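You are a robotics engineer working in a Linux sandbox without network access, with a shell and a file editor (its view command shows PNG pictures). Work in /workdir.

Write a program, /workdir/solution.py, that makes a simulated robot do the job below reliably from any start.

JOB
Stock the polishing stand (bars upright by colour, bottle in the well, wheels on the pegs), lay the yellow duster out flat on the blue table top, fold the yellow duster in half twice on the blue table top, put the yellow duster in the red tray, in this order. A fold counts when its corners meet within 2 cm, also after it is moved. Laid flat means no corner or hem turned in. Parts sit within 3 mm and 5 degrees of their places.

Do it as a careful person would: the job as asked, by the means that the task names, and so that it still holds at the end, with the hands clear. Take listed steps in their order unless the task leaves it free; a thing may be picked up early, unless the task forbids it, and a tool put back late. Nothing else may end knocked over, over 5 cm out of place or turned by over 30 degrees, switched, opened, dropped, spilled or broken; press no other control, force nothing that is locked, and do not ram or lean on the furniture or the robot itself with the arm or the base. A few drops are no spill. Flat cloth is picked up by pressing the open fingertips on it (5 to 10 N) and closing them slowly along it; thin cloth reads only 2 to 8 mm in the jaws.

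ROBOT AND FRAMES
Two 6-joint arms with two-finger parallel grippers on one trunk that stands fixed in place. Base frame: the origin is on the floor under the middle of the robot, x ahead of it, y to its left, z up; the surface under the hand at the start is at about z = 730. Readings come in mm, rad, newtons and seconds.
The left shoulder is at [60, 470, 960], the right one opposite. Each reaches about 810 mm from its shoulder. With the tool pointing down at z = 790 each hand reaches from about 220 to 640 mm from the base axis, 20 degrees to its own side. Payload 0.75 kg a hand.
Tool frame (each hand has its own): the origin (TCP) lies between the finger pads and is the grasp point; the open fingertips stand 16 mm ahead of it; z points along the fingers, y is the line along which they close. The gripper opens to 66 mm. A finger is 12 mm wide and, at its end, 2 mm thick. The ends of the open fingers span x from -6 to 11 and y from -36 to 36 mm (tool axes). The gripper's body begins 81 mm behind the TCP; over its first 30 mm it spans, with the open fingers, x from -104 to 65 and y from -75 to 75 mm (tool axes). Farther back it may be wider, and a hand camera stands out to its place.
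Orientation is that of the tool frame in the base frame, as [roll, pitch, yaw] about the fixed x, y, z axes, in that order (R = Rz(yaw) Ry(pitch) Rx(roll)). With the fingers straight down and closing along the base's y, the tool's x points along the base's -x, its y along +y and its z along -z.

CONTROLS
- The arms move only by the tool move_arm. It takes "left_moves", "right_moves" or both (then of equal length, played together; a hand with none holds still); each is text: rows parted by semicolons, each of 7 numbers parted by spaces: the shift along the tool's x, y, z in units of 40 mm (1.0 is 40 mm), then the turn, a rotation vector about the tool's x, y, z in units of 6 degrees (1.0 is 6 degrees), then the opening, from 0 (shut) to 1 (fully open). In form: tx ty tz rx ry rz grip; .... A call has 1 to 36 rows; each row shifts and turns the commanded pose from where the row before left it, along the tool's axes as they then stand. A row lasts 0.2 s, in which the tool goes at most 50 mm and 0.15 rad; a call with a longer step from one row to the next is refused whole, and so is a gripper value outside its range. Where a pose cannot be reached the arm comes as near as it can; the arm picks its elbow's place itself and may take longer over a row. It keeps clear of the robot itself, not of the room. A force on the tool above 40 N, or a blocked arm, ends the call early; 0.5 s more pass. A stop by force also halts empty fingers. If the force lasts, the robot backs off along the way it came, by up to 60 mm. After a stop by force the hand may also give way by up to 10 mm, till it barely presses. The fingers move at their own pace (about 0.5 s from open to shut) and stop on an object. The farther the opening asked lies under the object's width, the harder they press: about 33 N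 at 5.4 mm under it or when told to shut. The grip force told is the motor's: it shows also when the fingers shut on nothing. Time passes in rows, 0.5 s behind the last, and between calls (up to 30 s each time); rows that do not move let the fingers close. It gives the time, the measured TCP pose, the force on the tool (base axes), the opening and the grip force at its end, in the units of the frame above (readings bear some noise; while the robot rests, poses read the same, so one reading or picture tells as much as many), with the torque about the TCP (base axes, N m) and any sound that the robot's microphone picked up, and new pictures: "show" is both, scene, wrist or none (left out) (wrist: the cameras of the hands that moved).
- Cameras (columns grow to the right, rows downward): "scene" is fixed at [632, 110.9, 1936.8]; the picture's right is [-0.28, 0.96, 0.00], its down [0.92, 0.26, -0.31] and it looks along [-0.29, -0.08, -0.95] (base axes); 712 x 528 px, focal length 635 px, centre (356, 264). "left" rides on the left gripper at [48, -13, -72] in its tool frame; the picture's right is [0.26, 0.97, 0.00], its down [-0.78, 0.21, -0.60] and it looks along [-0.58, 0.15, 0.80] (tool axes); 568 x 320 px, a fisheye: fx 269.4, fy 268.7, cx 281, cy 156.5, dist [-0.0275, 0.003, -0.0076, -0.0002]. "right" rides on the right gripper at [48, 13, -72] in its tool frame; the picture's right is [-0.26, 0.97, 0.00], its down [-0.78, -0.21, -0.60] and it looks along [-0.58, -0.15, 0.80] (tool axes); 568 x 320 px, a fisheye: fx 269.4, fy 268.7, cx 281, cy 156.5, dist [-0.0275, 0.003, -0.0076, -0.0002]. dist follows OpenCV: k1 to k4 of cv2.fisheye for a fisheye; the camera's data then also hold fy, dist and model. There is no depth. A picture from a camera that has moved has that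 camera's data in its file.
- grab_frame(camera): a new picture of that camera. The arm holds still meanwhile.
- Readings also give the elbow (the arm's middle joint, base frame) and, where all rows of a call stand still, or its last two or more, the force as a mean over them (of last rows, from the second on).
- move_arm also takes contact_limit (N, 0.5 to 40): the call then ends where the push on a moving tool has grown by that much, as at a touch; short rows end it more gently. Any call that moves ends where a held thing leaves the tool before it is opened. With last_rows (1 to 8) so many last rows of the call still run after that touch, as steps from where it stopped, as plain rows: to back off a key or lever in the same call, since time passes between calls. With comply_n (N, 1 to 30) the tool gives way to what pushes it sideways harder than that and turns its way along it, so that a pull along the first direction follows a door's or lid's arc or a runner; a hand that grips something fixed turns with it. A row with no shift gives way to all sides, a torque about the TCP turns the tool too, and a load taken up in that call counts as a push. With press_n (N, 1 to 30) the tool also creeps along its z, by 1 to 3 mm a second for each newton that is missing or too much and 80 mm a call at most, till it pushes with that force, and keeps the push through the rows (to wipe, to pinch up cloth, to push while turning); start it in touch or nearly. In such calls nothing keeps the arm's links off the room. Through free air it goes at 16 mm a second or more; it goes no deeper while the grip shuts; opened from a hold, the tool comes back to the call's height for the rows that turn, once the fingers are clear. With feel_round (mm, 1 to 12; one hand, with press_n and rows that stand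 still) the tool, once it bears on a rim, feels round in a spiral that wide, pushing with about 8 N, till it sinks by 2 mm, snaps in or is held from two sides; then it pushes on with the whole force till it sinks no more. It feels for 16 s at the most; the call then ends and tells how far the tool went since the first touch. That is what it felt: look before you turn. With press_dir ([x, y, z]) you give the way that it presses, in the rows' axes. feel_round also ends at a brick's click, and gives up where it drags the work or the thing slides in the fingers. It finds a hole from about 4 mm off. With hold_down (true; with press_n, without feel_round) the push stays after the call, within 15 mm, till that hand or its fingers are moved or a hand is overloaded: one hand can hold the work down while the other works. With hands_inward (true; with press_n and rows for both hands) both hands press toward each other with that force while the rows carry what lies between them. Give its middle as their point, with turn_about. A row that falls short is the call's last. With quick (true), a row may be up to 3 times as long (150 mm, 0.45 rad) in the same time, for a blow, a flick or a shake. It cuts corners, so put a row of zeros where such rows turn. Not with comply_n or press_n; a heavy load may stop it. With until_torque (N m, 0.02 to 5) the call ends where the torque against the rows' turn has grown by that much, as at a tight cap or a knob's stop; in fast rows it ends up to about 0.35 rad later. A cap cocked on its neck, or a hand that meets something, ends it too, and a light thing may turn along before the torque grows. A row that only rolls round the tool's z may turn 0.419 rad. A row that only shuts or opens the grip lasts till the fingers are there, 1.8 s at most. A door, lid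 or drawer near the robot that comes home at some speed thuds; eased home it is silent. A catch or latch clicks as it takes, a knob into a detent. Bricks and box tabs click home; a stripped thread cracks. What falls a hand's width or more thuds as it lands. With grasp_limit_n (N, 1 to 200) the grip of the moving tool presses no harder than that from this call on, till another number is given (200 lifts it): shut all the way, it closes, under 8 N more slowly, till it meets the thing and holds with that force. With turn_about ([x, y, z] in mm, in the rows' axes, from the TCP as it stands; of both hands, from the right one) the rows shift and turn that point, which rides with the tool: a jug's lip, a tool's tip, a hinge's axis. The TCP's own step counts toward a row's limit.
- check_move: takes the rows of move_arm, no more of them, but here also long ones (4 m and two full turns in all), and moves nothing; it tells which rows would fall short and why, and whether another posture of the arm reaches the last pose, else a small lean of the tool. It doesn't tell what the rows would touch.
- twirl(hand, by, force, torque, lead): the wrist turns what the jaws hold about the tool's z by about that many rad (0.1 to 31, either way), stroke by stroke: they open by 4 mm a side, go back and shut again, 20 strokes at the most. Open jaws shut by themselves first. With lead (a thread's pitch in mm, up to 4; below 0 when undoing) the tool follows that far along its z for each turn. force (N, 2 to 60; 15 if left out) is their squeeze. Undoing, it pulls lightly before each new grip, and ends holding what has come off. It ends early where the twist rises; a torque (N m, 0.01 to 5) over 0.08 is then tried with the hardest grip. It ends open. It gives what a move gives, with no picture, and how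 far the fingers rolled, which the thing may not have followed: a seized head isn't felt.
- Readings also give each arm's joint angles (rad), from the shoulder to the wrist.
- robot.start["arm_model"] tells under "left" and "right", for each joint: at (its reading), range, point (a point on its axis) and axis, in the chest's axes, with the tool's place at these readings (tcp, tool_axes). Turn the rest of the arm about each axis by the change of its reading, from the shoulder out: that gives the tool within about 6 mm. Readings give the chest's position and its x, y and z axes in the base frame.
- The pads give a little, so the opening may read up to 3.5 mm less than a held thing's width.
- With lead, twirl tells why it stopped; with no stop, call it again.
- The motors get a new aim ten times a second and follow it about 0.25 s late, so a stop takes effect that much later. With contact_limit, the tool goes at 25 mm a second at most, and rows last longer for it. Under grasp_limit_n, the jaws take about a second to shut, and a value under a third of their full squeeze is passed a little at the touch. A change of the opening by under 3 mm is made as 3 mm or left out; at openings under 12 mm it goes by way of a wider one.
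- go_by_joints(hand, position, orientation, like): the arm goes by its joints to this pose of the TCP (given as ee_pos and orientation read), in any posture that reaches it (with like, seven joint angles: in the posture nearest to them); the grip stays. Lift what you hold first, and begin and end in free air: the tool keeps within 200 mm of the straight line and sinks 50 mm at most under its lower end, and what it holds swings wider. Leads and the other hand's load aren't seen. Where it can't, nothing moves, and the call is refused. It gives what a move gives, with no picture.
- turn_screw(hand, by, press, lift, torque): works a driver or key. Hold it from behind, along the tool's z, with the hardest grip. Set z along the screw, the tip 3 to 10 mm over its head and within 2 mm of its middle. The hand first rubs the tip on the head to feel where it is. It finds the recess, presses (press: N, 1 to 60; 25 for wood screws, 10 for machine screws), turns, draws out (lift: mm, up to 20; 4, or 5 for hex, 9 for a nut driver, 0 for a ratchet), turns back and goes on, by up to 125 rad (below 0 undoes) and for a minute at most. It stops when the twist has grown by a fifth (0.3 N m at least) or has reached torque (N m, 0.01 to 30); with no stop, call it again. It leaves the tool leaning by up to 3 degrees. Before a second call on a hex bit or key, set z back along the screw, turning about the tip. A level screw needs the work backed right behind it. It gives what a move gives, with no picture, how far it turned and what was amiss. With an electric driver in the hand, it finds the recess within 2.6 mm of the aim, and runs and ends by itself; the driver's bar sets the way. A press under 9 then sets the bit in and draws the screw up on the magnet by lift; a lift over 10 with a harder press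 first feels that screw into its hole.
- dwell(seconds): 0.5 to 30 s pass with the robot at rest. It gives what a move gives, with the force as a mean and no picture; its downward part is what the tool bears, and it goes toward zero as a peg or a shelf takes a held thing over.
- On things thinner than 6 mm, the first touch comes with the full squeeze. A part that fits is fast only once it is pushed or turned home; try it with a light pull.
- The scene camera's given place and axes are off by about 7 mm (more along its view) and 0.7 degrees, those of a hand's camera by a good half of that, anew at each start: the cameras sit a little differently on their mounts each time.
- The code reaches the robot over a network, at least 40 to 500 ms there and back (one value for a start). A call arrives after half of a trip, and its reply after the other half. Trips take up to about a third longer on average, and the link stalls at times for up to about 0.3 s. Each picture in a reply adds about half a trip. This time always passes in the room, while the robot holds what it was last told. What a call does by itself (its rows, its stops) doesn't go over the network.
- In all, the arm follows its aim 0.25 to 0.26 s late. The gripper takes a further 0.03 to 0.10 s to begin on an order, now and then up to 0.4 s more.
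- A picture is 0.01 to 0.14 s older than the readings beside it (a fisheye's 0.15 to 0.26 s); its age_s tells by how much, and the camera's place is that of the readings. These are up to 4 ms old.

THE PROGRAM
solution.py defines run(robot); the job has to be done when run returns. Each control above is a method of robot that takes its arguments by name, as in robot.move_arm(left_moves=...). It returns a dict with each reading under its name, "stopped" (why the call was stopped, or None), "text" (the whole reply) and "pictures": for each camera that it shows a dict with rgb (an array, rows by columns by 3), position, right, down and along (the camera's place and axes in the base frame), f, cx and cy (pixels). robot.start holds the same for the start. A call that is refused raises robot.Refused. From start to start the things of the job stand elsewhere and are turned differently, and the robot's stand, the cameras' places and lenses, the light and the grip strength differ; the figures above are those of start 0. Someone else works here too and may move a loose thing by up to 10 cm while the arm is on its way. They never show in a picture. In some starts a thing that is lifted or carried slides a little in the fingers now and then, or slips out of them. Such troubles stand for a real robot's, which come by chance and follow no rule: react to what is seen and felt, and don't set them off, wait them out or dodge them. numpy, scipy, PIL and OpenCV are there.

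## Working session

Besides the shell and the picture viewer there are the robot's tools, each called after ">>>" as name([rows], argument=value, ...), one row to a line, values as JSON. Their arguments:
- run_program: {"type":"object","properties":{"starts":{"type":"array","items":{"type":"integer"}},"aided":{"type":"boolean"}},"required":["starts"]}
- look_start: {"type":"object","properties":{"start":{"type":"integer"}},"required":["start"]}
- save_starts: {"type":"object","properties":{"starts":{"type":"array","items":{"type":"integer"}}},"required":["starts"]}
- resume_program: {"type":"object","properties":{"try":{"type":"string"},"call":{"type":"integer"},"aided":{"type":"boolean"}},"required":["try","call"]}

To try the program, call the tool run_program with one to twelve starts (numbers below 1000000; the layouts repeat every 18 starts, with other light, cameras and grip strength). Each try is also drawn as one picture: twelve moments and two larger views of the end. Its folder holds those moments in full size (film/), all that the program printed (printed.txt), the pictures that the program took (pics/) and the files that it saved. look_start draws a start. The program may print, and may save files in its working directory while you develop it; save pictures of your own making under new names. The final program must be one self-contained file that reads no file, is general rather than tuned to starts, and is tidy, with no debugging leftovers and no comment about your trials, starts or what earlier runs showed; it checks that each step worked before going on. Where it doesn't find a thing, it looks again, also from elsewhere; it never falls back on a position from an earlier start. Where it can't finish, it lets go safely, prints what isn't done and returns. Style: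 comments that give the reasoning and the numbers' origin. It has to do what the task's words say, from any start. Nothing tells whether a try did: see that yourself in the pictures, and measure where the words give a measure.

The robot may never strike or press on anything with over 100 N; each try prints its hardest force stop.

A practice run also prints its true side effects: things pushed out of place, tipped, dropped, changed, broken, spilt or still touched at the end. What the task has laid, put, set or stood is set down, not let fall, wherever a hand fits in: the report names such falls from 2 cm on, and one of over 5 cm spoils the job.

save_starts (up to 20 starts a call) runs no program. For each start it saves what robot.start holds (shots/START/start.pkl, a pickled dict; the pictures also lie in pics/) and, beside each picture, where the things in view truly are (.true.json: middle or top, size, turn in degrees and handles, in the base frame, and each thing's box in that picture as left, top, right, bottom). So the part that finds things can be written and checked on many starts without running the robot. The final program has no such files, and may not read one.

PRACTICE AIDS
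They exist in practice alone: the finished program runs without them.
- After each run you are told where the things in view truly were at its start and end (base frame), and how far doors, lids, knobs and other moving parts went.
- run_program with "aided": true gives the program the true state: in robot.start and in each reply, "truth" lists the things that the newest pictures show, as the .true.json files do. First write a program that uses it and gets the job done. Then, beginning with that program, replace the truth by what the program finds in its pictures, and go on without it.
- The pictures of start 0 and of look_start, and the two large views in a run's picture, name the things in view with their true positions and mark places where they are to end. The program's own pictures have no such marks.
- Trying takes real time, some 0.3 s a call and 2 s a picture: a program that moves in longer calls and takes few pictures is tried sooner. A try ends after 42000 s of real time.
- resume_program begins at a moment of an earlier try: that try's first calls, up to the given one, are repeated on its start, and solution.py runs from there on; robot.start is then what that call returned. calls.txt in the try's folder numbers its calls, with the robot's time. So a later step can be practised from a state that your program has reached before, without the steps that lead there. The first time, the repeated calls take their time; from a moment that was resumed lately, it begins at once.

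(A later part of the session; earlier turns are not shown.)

```bash
cd /workdir && ls && wc -l src/*.py
```

```text
__pycache__
b.sh
build.py
dev
kin0.py
mont.py
pics
runs
shots
solution.py
src
src_old1
src_old2
src_old3
src_old4
src_old5
src_old6
src_old7
src_old8
start0
v
zoom.py
   103 src/00_head.py
   218 src/10_arm.py
   220 src/20_vision.py
   301 src/30_world.py
   216 src/40_parts.py
    78 src/45_room.py
   338 src/50_stock.py
   218 src/55_cloth.py
   248 src/60_hands.py
   310 src/70_duster.py
   107 src/80_fold.py
  2357 total
```

```bash
cd /workdir && cat src/80_fold.py
```

```text
# ---------------------------------------------------------------- folding, and the tray

FOLD_SHORT, FOLD_ASIDE, FOLD_PULL = 0.0, 0.0, -1.0
FOLD_X = 250.0
END_SPAN, END_OUT = 60.0, 7.0           # the strip's end is straddled this wide, one finger so far outside it
END_TAB, END_ASIDE = -2.0, 0.0
END_TOP, END_DX, END_THICK, END_LEAST, END_STEP, END_SIDE, END_SPEED, END_PITCH = 98.0, 0.0, 2.4, 25.0, 5.0, -1, 13, 25
TRAY_DX, TRAY_SPAN, TRAY_THICK, TRAY_END = 0.0, 52.0, 4.0, 48.0


class Folder(Spreader):
    """Each fold ends with a look at the half that rests, and the hands bring the held end onto that half's end."""

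    def taken(self, way, width, middle, *arms):
        """How much of the duster's length each of these hands has in its jaws, judged by the free end along `way`."""
        end, way = self.duster().end(way, width, middle, 90)
        cloth_truth(self, "pinched")
        note("tabs", np.array([SIDE - (end - tips(arm)[:2]) @ way for arm in arms]))
        return [SIDE - (end - tips(arm)[:2]) @ way for arm in arms]

    def fold_across(self, cloth):
        """The first fold. Both hands hang the duster by its near hem, sweep the far half onto the table with its
        hem toward the robot, and come back with the near half. So the creased hem keeps its side up, and lies flat."""
        middle, ahead, size = cloth.frame()
        near, out = cloth.end(-ahead, size[1], middle, 90)
        spots = {arm: cloth.nearest(near - side * (size[1] / 2 - HEM_END) * left_of(out)) - HEM_DEPTH * out
                 for arm, side in zip(self.arms, (1, -1))}
        pair = self.best_pair(*(self.pinch_options(arm, spot, left_of(out), (0,), SPAN) for arm, spot in spots.items()))
        if not pair:
            raise Lost
        apart = self.pinch_both(*pair[1:]) + np.clip(0.7 * (SIDE - size[1]), 0, 6) + FOLD_PULL
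        left, right = self.taken(-out, SIDE, middle, *self.arms)
        tab = (left + right) / 2
        length, start = SIDE - tab, np.array([FOLD_X, self.bed[1] - 10])
        # The lower hem touches down at once and trails 40 mm, so that it can't turn under.
        sweep = [(0, 0.6), (0, 1.1), (25, 0.9), (40 + 0.3 * length, 0.8), (40 + 0.52 * length, 0.68), (40 + 0.62 * length, 0.54)]
        self.carry_both([at(tips(self.left) + tips(self.right), 2 * 40 + TABLE_Z) / 2, *(at(start + step * X, part * length) for step, part in sweep)], apart, 17)
        end, out = self.duster().end(-X, SIDE, start, 90)
        cloth_truth(self, "up")
        note("end", end, angle_of(-out) / DEG)
        goal, radius = end - (tab + FOLD_SHORT) * out + FOLD_ASIDE * left_of(-out), SIDE / 2 - tab
        arc = [(radius + 5, radius + 5), (0.55 * radius, 0.8 * radius), (0.17 * radius, 0.42 * radius), (3, 24), (0, 11)]
        self.carry_both([at(goal - step * out, height) for step, height in arc], apart, 12, yaw=angle_of(-out) + (right - left) / apart)
        cloth_truth(self, "laid")
        note("tips", tips(self.left), tips(self.right), goal)
        self.let_go(*self.arms)

    def straddle(self, arm, edge, inward, span, out, thickness):
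        """Take all the layers at an edge: one finger pins them, while the other comes from `out` mm outside and
        pushes them up into a ridge. A pinch from above would get the top layer only."""
        level = self.pinch_pose(arm, edge + (span / 2 - out) * inward, left_of(inward), span=span)
        if level is None:
            raise Lost

        # The inner finger stands on the layers, and the outer one has to graze the table all the same.
        pin = at(edge + (span - out) * inward, thickness)
        pose = self.pinning(pin, level.R, -inward, span, thickness)
        self.touch(arm, pose, span, PRESS)
        pin = pin + arm.pose.p - pose.p
        widths = np.r_[np.linspace(span, 13, int(span / END_STEP) - 1)[1:], 0, 0]
        self.stroke(arm, [self.pinning(pin, level.R, -inward, max(width, 6), thickness) for width in widths], widths, PRESS)
        note("pinched", arm.name, pin - (0, 0, 730), tips(arm) - pin, arm.width)
        self.check_hold(arm)

    def fold_along(self, cloth):
        """The second fold: the left hand brings the strip's left end onto its right end."""
        arm, (middle, ahead, size) = self.left, cloth.frame()
        end, out = cloth.end(-END_SIDE * left_of(ahead), size[0], middle, 90)
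        self.straddle(arm, cloth.nearest(end + END_DX * ahead), -out, END_SPAN, END_OUT, END_THICK)
        tab, = self.taken(-out, size[0], middle, arm)
        # Only 88 mm are free between the jaws and the fold. On a higher arc the resting half would be dragged.
        start, run, heading = tips(arm)[:2], -(SIDE - 2 * tab) * out, heading_of(arm.pose)
        self.carry(arm, [at(start + part * run, height * END_TOP) for part, height in ((0.06, 0.3), (0.25, 0.8), (0.45, 1), (0.6, 0.95))],
                   heading, END_SPEED)
        end, way = self.duster().end(-out, size[0], middle, 60)
        cloth_truth(self, "up")
        start, turn = tips(arm)[:2], wrap(angle_of(way) - angle_of(-out))
        run = end - (tab + END_TAB) * way - (END_ASIDE + END_DX) * END_SIDE * left_of(way) - start
        note("end", end, turn / DEG, run)
        self.carry(arm, [at(start + part * run, height) for part, height in ((0.45, 0.68 * END_TOP), (0.88, 36), (1, 16))], heading + turn, END_SPEED)
        cloth_truth(self, "laid")
        note("tips", tips(arm), start + run, np.arccos(-arm.pose.R[2, 2]) / DEG)
        # The rear finger stays, and the front one makes room for the end to unroll.
        parts = np.linspace(0.25, 1, 4)
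        self.play({arm: [arm.pose.moved(part * np.r_[20 * way, 6]) for part in parts]}, {arm: np.maximum(13, 40 * parts)})
        self.go(arm, hovering(arm.pose, FLIGHT), speed=15)

    def smooth(self, cloth, way, places, thickness):
        """Flatten the end that the hands have let go of. The places are (to its left, before it, lead) each."""
        middle, ahead, size = cloth.frame()
        way = max((ahead, -ahead, left_of(ahead), -left_of(ahead)), key=lambda side: side @ way)
        end, way = cloth.end(way, size[int(abs(way @ ahead) > 0.5)], middle, 60)
        for aside, back, lead in places:
            self.unroll(end + aside * left_of(way) - back * way, way, lead, thickness)

    def into_tray(self, cloth):
        """Take the packet by the edge of its last fold, and lay it in the tray with that edge in front."""
        arm, (middle, ahead, size) = self.left, cloth.frame()
        edge, out = cloth.end(left_of(ahead), size[0], middle, 60)
        self.straddle(arm, cloth.nearest(edge + TRAY_DX * ahead), -out, TRAY_SPAN, END_OUT, TRAY_THICK)
        cloth_truth(self, "pinched!")
        way, start = self.tray.R[:2, 1], tips(arm)[:2]
        end, heading = self.tray.p[:2] + TRAY_END * way + TRAY_DX * self.tray.R[:2, 0], heading_of(arm.pose) + angle_of(way) - angle_of(out)
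        # Hung up, the layers would shift on each other. So the packet is drawn over the rim.
        self.carry(arm, [at(start + 5 * out, 50), at(end - 130 * way, 70), at(end - 50 * way, 60), at(end - 10 * way, 35), at(end, 18)], heading, 12)
        cloth_truth(self, "laid")
        self.let_go(arm)
```

```bash
cd /workdir && cat src/70_duster.py
```

```text
# ---------------------------------------------------------------- spreading the duster
#
# The duster keeps a crease wherever it is bent back sharply. So a corner that may be turned in is never
# pinched, and the piece in the jaws, which can't turn over, always goes in front when the duster is laid.

X, Y = np.eye(2)
# A hem is pinched with one finger on the bare table, so that no strip is left over that could turn under.
HEM_DEPTH, HEM_END = SPAN / 2 - 3.5, 15.0
HANG = SIDE - 14                        # of the duster below two such pinches
TRAIL = SIDE * 2 ** 0.5 - 28            # and below one such pinch
LAYER = 2.5                             # the duster's thickness
LONG_GRIP = 185.0
TOE = 15 * DEG                          # bows the hanging duster so that its lower corners point away from the robot


class Spreader(Pincher):
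    true_hem = X                        # the direction from the hem that the last lay left free, into the duster

    @property
    def lane(self):
        """From where to where along y the table is free between stand and tray."""
        return self.stand(box_points(*STAND_BOX))[:, 1].max(), self.tray(TRAY)[:, 1].min()

    @property
    def bed(self):
        """The middle of the duster's place: in that lane, as near as platform and table allow."""
        near = max(PLATFORM_X + 84, self.table.p[0] - TABLE_HALF[0] + 20)
        # The right arm runs out of reach when the table stands far to the left, so keep to the stand's side.
        return np.array([near + SIDE / 2, min(self.lane[0] + SIDE / 2 + 34, np.mean(self.lane))])

    @property
    def farthest(self):
        """How far ahead the fingertips may go, for the rails on the wall."""
        return self.table.p[0] + TABLE_HALF[0] - 46

    def duster(self, height=2.0):
        """The duster's outline in a new picture from above."""
        for _ in range(3):
            view = self.look()
            cloth = cloth_in(view, height)
            if cloth:
                self.find_tray(view)
                return cloth
        raise Lost

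    def within_reach(self, middle, apart, toe=0.0):
        """Whether both hands, side by side, can hold the duster so far apart about this point."""
        columns, body = self.obstacles(), hand_points(8)
        return all(any(arm.room(pose) > 0.08 and columns.clearance(pose(body)) > 10 and pose(HAND_BODY)[:, 2].min() > TABLE_Z + 15
                       for pose in reaching(arm, middle + side * apart / 2 * np.r_[Y, 0], -side * np.pi / 2,
                                            least_lean(apart), self.rolls[arm.name] - side * toe))
                   for arm, side in zip(self.arms, (1, -1)))

    def hem_grip(self, cloth, hem, exact, deeper=0.0, away=False):
        """Both hands' poses as far apart on a hem as they can get, or None. With the hands side by side the
        hem faces the robot, or else `away` from it. An `exact` grip has both corners with the ridges along the hem."""
        stations = [HEM_END, hem.length - HEM_END]
        if not exact:
            stations += [station for trim in (20, 45, 70) for station in (HEM_END + trim, hem.length - HEM_END - trim)
                         if hem.length - trim > LONG_GRIP + 2 * HEM_END]
        options, grips = {}, []
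        for arm, station in itertools.product(self.arms, stations):
            at_corner = station < 30 or hem.whole and station > hem.length - 30
            spot = cloth.nearest(hem.start + station * hem.way) + (HEM_DEPTH + deeper) * hem.inward
            turns = (-10, 0, 10) if exact else (-10, 0, 10, 80, 90, 100) if at_corner else (-20, -10, 0, 10, 20, 70, 90, 110)
            options[arm, station] = self.pinch_options(arm, spot, hem.way, turns, SPAN)
        for left, right in itertools.permutations(stations, 2):
            if (abs(left - right) > min(LONG_GRIP, hem.length - 2 * HEM_END - 1)
                    and (cross(hem.inward, hem.way) * (left - right) < 0) == away):
                pair = self.best_pair(options[self.left, left], options[self.right, right])
                if pair:
                    grips.append((pair[0] - abs(left - right) / 20, *pair[1:]))
        return min(grips, key=lambda grip: grip[0])[1:] if grips else None

    def take_hem(self, hem, grip):
        """Pinch a hem. Returns how far apart to hold the hands, the y for their middle that keeps the duster
        in its lane, and how long it hangs."""
        note("HEM", hem.start, hem.end, hem.chance, hem.doubt)
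        apart = self.pinch_both(*grip) - 5
        spare = max(0.0, SIDE - 2 * HEM_END - apart)        # of the held hem, beyond the second hand
        corner_right = norm(tips(self.right)[:2] - hem.start) < hem.length / 2
        self.true_hem = X if spare > 0.8 * SIDE or hem.whole else Y if corner_right else -Y
        return apart, self.bed[1] - spare * (0.45 if corner_right else 0.0), np.hypot(HANG, 0.7 * spare)

    def fling(self, points, apart, toe=0.0):
        """Lift what both hands hold to the first of the points, take it through the others and let go."""
        here, start = (tips(self.left) + tips(self.right))[:2] / 2, points[0]
        via = at((2 * here + start[:2]) / 3, 0.5 * (start[2] - TABLE_Z))
        self.carry_both([via, start - 45 * UP, start], apart, toe=toe, fling=points[1:])
        cloth_truth(self, "laid")
        self.let_go(*self.arms)

    def lay_back(self, hem, grip):
        """Take the duster by a hem that faces the robot, and lay it on its place from the far edge to the near one."""
        apart, y, length = self.take_hem(hem, grip)
        end, toe = np.array([self.bed[0] - SIDE / 2 + 30, y]), TOE * (apart > LONG_GRIP)
        run = min(265.0, self.farthest - 70 - end[0])
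        while run > 200 and not self.within_reach(at(end + run * X, length + 40), apart, toe):
            run -= 5
        note("run", run, apart)
        self.fling(flinging(end, X, run - 230, run, length), apart, toe)

    def lay_forward(self, hem, grip, away):
        """Take the duster by a hem and lay it so that the opposite hem lies before the robot.

        If the held hem faces the robot, this turns the duster over, and that hem is laid back on top of it.
        """
        apart, y, length = self.take_hem(hem, grip)
        end = np.array([self.bed[0] + SIDE / 2, y])
        start = max(0.0, end[0] - self.farthest + 30)
        while start < 80 and not self.within_reach(at(end - start * X, length + 40), apart):
            start += 5
        points = flinging(end, -X, start, 205, length)
        limit = end[0] - (0 if away else 95)
        while len(points) > 5 and not (points[-1][0] <= limit and self.within_reach(points[-1], apart)
                                       and self.within_reach(at(points[-1], 14), apart) | (not away)):
            points.pop()
        x, height = points[-1][0], points[-1][2] - TABLE_Z
        rest = [(x, 14)] if away else [(x, 0.7 * height), (x - 20, 0.4 * height), (x - 55, 26), (x - 80, 13)]
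        note("run", start, apart, x, height)
        if height > 14:
            points += list(paced([points[-1], *(at((x, y), height) for x, height in rest)], 24))[1:]
        self.true_hem = X
        self.fling(points, apart)

    def facing(self, cloth, hem):
        """The turn, and the place for the duster's middle, that bring a hem before both hands; or None."""
        angle = -angle_of(hem.inward)
        outline, ends = ((points - cloth.middle) @ rot_z(angle)[:2, :2].T for points in (cloth.outline, np.array([hem.start, hem.end])))
        near = self.bed[0] - SIDE / 2 + 8 if hem.length > LONG_GRIP else PLATFORM_X + 135     # close hands lean apart
        goal = np.array([min(near - ends[0, 0], self.farthest + 10 - outline[:, 0].max()), self.lane[0] + 28 - outline[:, 1].min()])
        reach = norm(goal + ends - self.right.shoulder[:2]).min()
        fits = goal[1] + outline[:, 1].max() < self.lane[1] + 10 and reach < 665 and abs(angle) < 75 * DEG    # more crumples it
        return (angle, goal) if fits and (abs(angle) > 10 * DEG or norm(goal - cloth.middle) > 12) else None

    def slide(self, cloth, angle, goal):
        """Press both open fingertips on the duster's middle, and turn and shift it on the table."""
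        arm, parts = self.left, eased(max(abs(angle) / 0.1, norm(goal - cloth.middle) / 8))
        heading = bearing(arm, (goal + cloth.middle) / 2) - angle / 2
        for lean in np.arange(0, 37, 9) * DEG:
            path = [tips_at(at(cloth.middle + part * (goal - cloth.middle), 0), heading + part * angle, lean) for part in [0, *parts]]
            if min(arm.room(pose) for pose in [hovering(path[0], 75), *path]) > 0.02:
                break
        note("SLIDE", angle / DEG, cloth.middle, goal)
        self.touch(arm, path[0], FULL_OPEN, 4)
        self.stroke(arm, [pose.raised(tips(arm)[2] - TABLE_Z) for pose in path[1:]], FULL_OPEN, 4)
        self.go(arm, hovering(arm.pose, FLIGHT), speed=15)
        self.true_hem = X

    def trail(self, cloth, deeper):
        """Hang the duster from one of its tips, which untangles it, and lay it out from there."""
        # It folds most easily along its threads, and those run with the hems.
        places = [(-corner.inward, [(corner.point + (HEM_END + deeper) * leg + (HEM_DEPTH + deeper) * unit(other - other @ leg * leg), leg)
                                    if corner.angle > 70 * DEG else (corner.inside(28 + deeper), leg)
                                    for leg, other in itertools.permutations(corner.legs)])
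                  for corner in sorted(cloth.corners(), key=lambda corner: -corner.chance)]
        for arm, (out, spots) in itertools.product(self.arms, places + [(X, [(cloth.middle, X), (cloth.middle, Y)])]):
            options = [option for spot, way in spots for option in self.pinch_options(arm, spot, way, (-10, 0, 10), SPAN + deeper)]
            if options:
                break
        # The tip is to go in front, and the wrist has to be able to turn it there.
        turn = self.trail_course() - angle_of(out)
        pose = min(options, key=lambda option: option[0] + abs(wrap(heading_of(option[1]) + turn + 45 * DEG)), default=(0, None))[1]
        self.pinch(arm, pose, SPAN + deeper)
        if arm is self.left:
            self.lay_trail(-45 * DEG + np.clip(wrap(heading_of(pose) + turn + 45 * DEG), -0.8, 0.8))
        else:                           # only fetch it
            self.carry(arm, [tips(arm) + 380 * UP, at(self.bed - (60, 60), 380)])

    def trail_course(self):
        return max(42 * DEG, np.arccos(min(1.0, (self.farthest - 75 - PLATFORM_X - 130) / TRAIL)))

    def lay_trail(self, heading):
        """Lay what the left hand holds from the near right to the far left. What hangs lowest is always one of
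        the duster's own corners, and that comes to lie before both hands."""
        arm, way = self.left, rot_z(self.trail_course())[:2, 0]
        end = np.array([PLATFORM_X + 130, self.bed[1] - 145]) + TRAIL * way
        start, *points = flinging(end, -way, TRAIL - 240, TRAIL - 10, TRAIL + 15)
        self.carry(arm, [at(tips(arm), max(200, tips(arm)[2] - TABLE_Z)), start - 40 * UP, start], heading, fling=points)
        self.let_go(arm)
        self.true_hem = X

    def pinning(self, point, level, way, width, step):
        """The pose with one fingertip at a point and the other `width` away along `way`, lower by `step`.
        Without that step the hand has the axes `level`."""
        R = rot(np.arctan(step / max(width, 25)) * np.cross(UP, np.r_[way, 0])) @ level
        return Pose(point - R @ PINCH + R[:, 1] * np.sign(R[:2, 1] @ way) * width / 2, R)

    def unroll(self, spot, way, lead, thickness, turns=(0, -15, 15)):
        """Set the shut jaws down `lead` mm before a spot and slide them there. Then one fingertip pins the duster,
        and the other, a layer higher, strokes on along `way`."""
        options = [(*option, arm) for arm in self.arms
                   for option in self.pinch_options(arm, spot + 33 * way, left_of(way), turns, FULL_OPEN)]
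        for _, level, arm in sorted(options, key=lambda option: option[0]):
            along = unit(level.R[:2, 1]) * np.sign(level.R[:2, 1] @ way)
            pin = spot + 25 * (way - along)
            first, last = (self.pinning(at(point, thickness), level.R, along, 0, -LAYER) for point in (pin - lead * along, pin))
            if min(arm.room(first), arm.room(hovering(first, 75))) > 0.02:
                self.park(self.other(arm))
                self.fly(arm, hovering(first, 75), opening=0)
                self.go(arm, first.raised(4), last.raised(4), speed=10)
                self.press(arm, 4, 4 + thickness)
                pin, widths = tips(arm), np.linspace(13, FULL_OPEN, 11)
                self.stroke(arm, [self.pinning(pin, level.R, along, width, -LAYER) for width in widths], widths, 4)
                note("unroll", arm.name, pin - (0, 0, 730), tips(arm) - pin)
                self.go(arm, hovering(arm.pose, FLIGHT), speed=15)
                return
        note("unroll out of reach")

    def iron(self, cloth, corners):
        """Open corners that are turned onto the duster."""
        middle = cloth.quad().mean(0)
        for corner in corners:
            out, short = unit(corner - middle), norm(cloth.nearest(corner) - corner)
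            note("IRON", corner, short)
            spy_corner(self, corner - short * out)
            # The corner's tip lies twice as far in as its fold.
            self.unroll(corner - (2 * short + 15) * out, out, 0, LAYER, range(-45, 46, 15))

    def put_down(self, arm):
        """Lay what one hand holds on the duster's place, clear of stand and tray, and let go."""
        end = self.bed - (SIDE / 2 - 30, 95)
        try:
            if holding(arm) and tips(arm)[2] > TABLE_Z + 60:
                if arm is self.left:
                    return self.lay_trail(None)
                self.carry(arm, [at(end + step * X, height) for step, height in ((190, 300), (120, 220), (20, 60), (0, 12))],
                           heading_of(arm.pose))
        except Lost:
            pass
        self.let_go(arm)

    def release(self):
        """Put down whatever the hands hold, and take them out of the picture. The left has more reach and goes last."""
        if holding(self.left) and self.right.width < 16:
            self.let_go(self.right)
            self.park(self.right)
        for arm in sorted(self.arms, key=holding):
            if arm.width < 16:
                self.put_down(arm)
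            self.park(arm)

    def next_move(self, cloth, done):
        """A letter for the move that the duster needs next, and that move. `done` has the letters so far:
        Trail, Walk along a part of a hem, Lay by a whole hem, Forward, Over, Iron, Rotate, and ! where one failed."""
        failures = done[-6:].count("!")
        lays = "".join(letter for letter in done.split("T")[-1] if letter in "WLFO")
        share, deeper = cloth.area / SIDE ** 2, 3.0 * (failures % 3)
        # A duster that lies double passes for a smaller one, and a lay by its corners only clamps the layers.
        doubled = lays.endswith("LL") and share < 0.8
        patience = 14 if share > 0.85 or lays.endswith(("O", "F")) else 7 if share > 0.6 else 4
        if not done or doubled or len(lays) + failures >= patience:
            return "T", lambda: self.trail(cloth, 2 * deeper)
        sheet = share > 0.85 and cloth.square()
        if (sheet or lays.endswith(("O", "F"))) and not done.endswith("I"):
            corners = [corner for corner, short in zip(cloth.quad(), cloth.shortfalls())
                       if BLUNT <= short < 45 and (sheet or corner[0] < cloth.middle[0])]
            if corners:
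                return "I", lambda: self.iron(cloth, corners)
        # A corner that ironing hasn't opened is turned under. If a fling doesn't free it, it has to come on top.
        over = sheet and lays.endswith("LL")
        # Where the last lay should have left a true hem, it may look less like one.
        trust = {"O": 0.6, "F": 0.6, "W": 0.2}.get(lays[-1:], 0.0)
        hems = cloth.sides() if sheet else [hem for hem in cloth.hems() if hem.chance + trust * (hem.inward @ self.true_hem > 0.5) > 0.58]
        for whole in (True, False):
            chosen = sorted((hem for hem in hems if hem.whole == whole), key=lambda hem: max(hem.doubt, 2.5)
                            - min(hem.length, SIDE - 10) / 12 - 2 * hem.inward @ self.true_hem - 4 * hem.chance)
            for hem in chosen:
                for away, exact in itertools.product((False, True), (True, False) if whole else (False,)):
                    grip = self.hem_grip(cloth, hem, exact, deeper, away) if whole or not away else None
                    if grip and (away or over):
                        return "F" if away else "O", lambda: self.lay_forward(hem, grip, away)
                    if grip:
                        return "L" if whole else "W", lambda: self.lay_back(hem, grip)
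                    move = self.facing(cloth, hem) if whole and not exact and hem.inward[0] > 0.8 and not done.endswith("R") else None
                    if move:
                        return "R", lambda: self.slide(cloth, *move)
        for hem in chosen if "R" not in done[-2:] else ():
            move = self.facing(cloth, hem)
            if move:
                return "R", lambda: self.slide(cloth, *move)
        return "T", lambda: self.trail(cloth, 2 * deeper)

    def spread(self, rounds=40):
        """Lay the duster out flat. Returns its outline.

        Trailed, it shows a corner with a stretch of its hems. Held there and at a point of one hem, it hangs
        with that corner's other hem free, and so that shows whole when it is laid. By that it is laid out.
        """
        done = ""
        for _ in range(rounds):
            try:
                cloth = self.duster()
                cloth_truth(self, "SPREAD?")
                note("RECT", cloth.frame()[2], cloth.shortfalls(), cloth.area ** .5, [(round(float(k.doubt), 1), round(float(k.chance), 1)) for k in cloth.corners() if k.doubt < 4.5],
                     [(round(h.length), h.whole) for h in cloth.hems()])
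                self.done = done
                checkpoint(self)
                # A corner that has been ironed open stands up a little, and so looks shorter.
                if cloth.flat(BLUNT + 4 * done.endswith("I")):
                    return cloth
                letter, move = self.next_move(cloth, done)
                done += letter
                note("DOING", done)
                move()
            except Lost:
                done += "!"
                note("LOST", done, [l.split(", in ")[1] for l in traceback.format_exc().split("\n") if ", in " in l][1:])
            self.release()
        raise Failed("the duster is not laid out flat")
```

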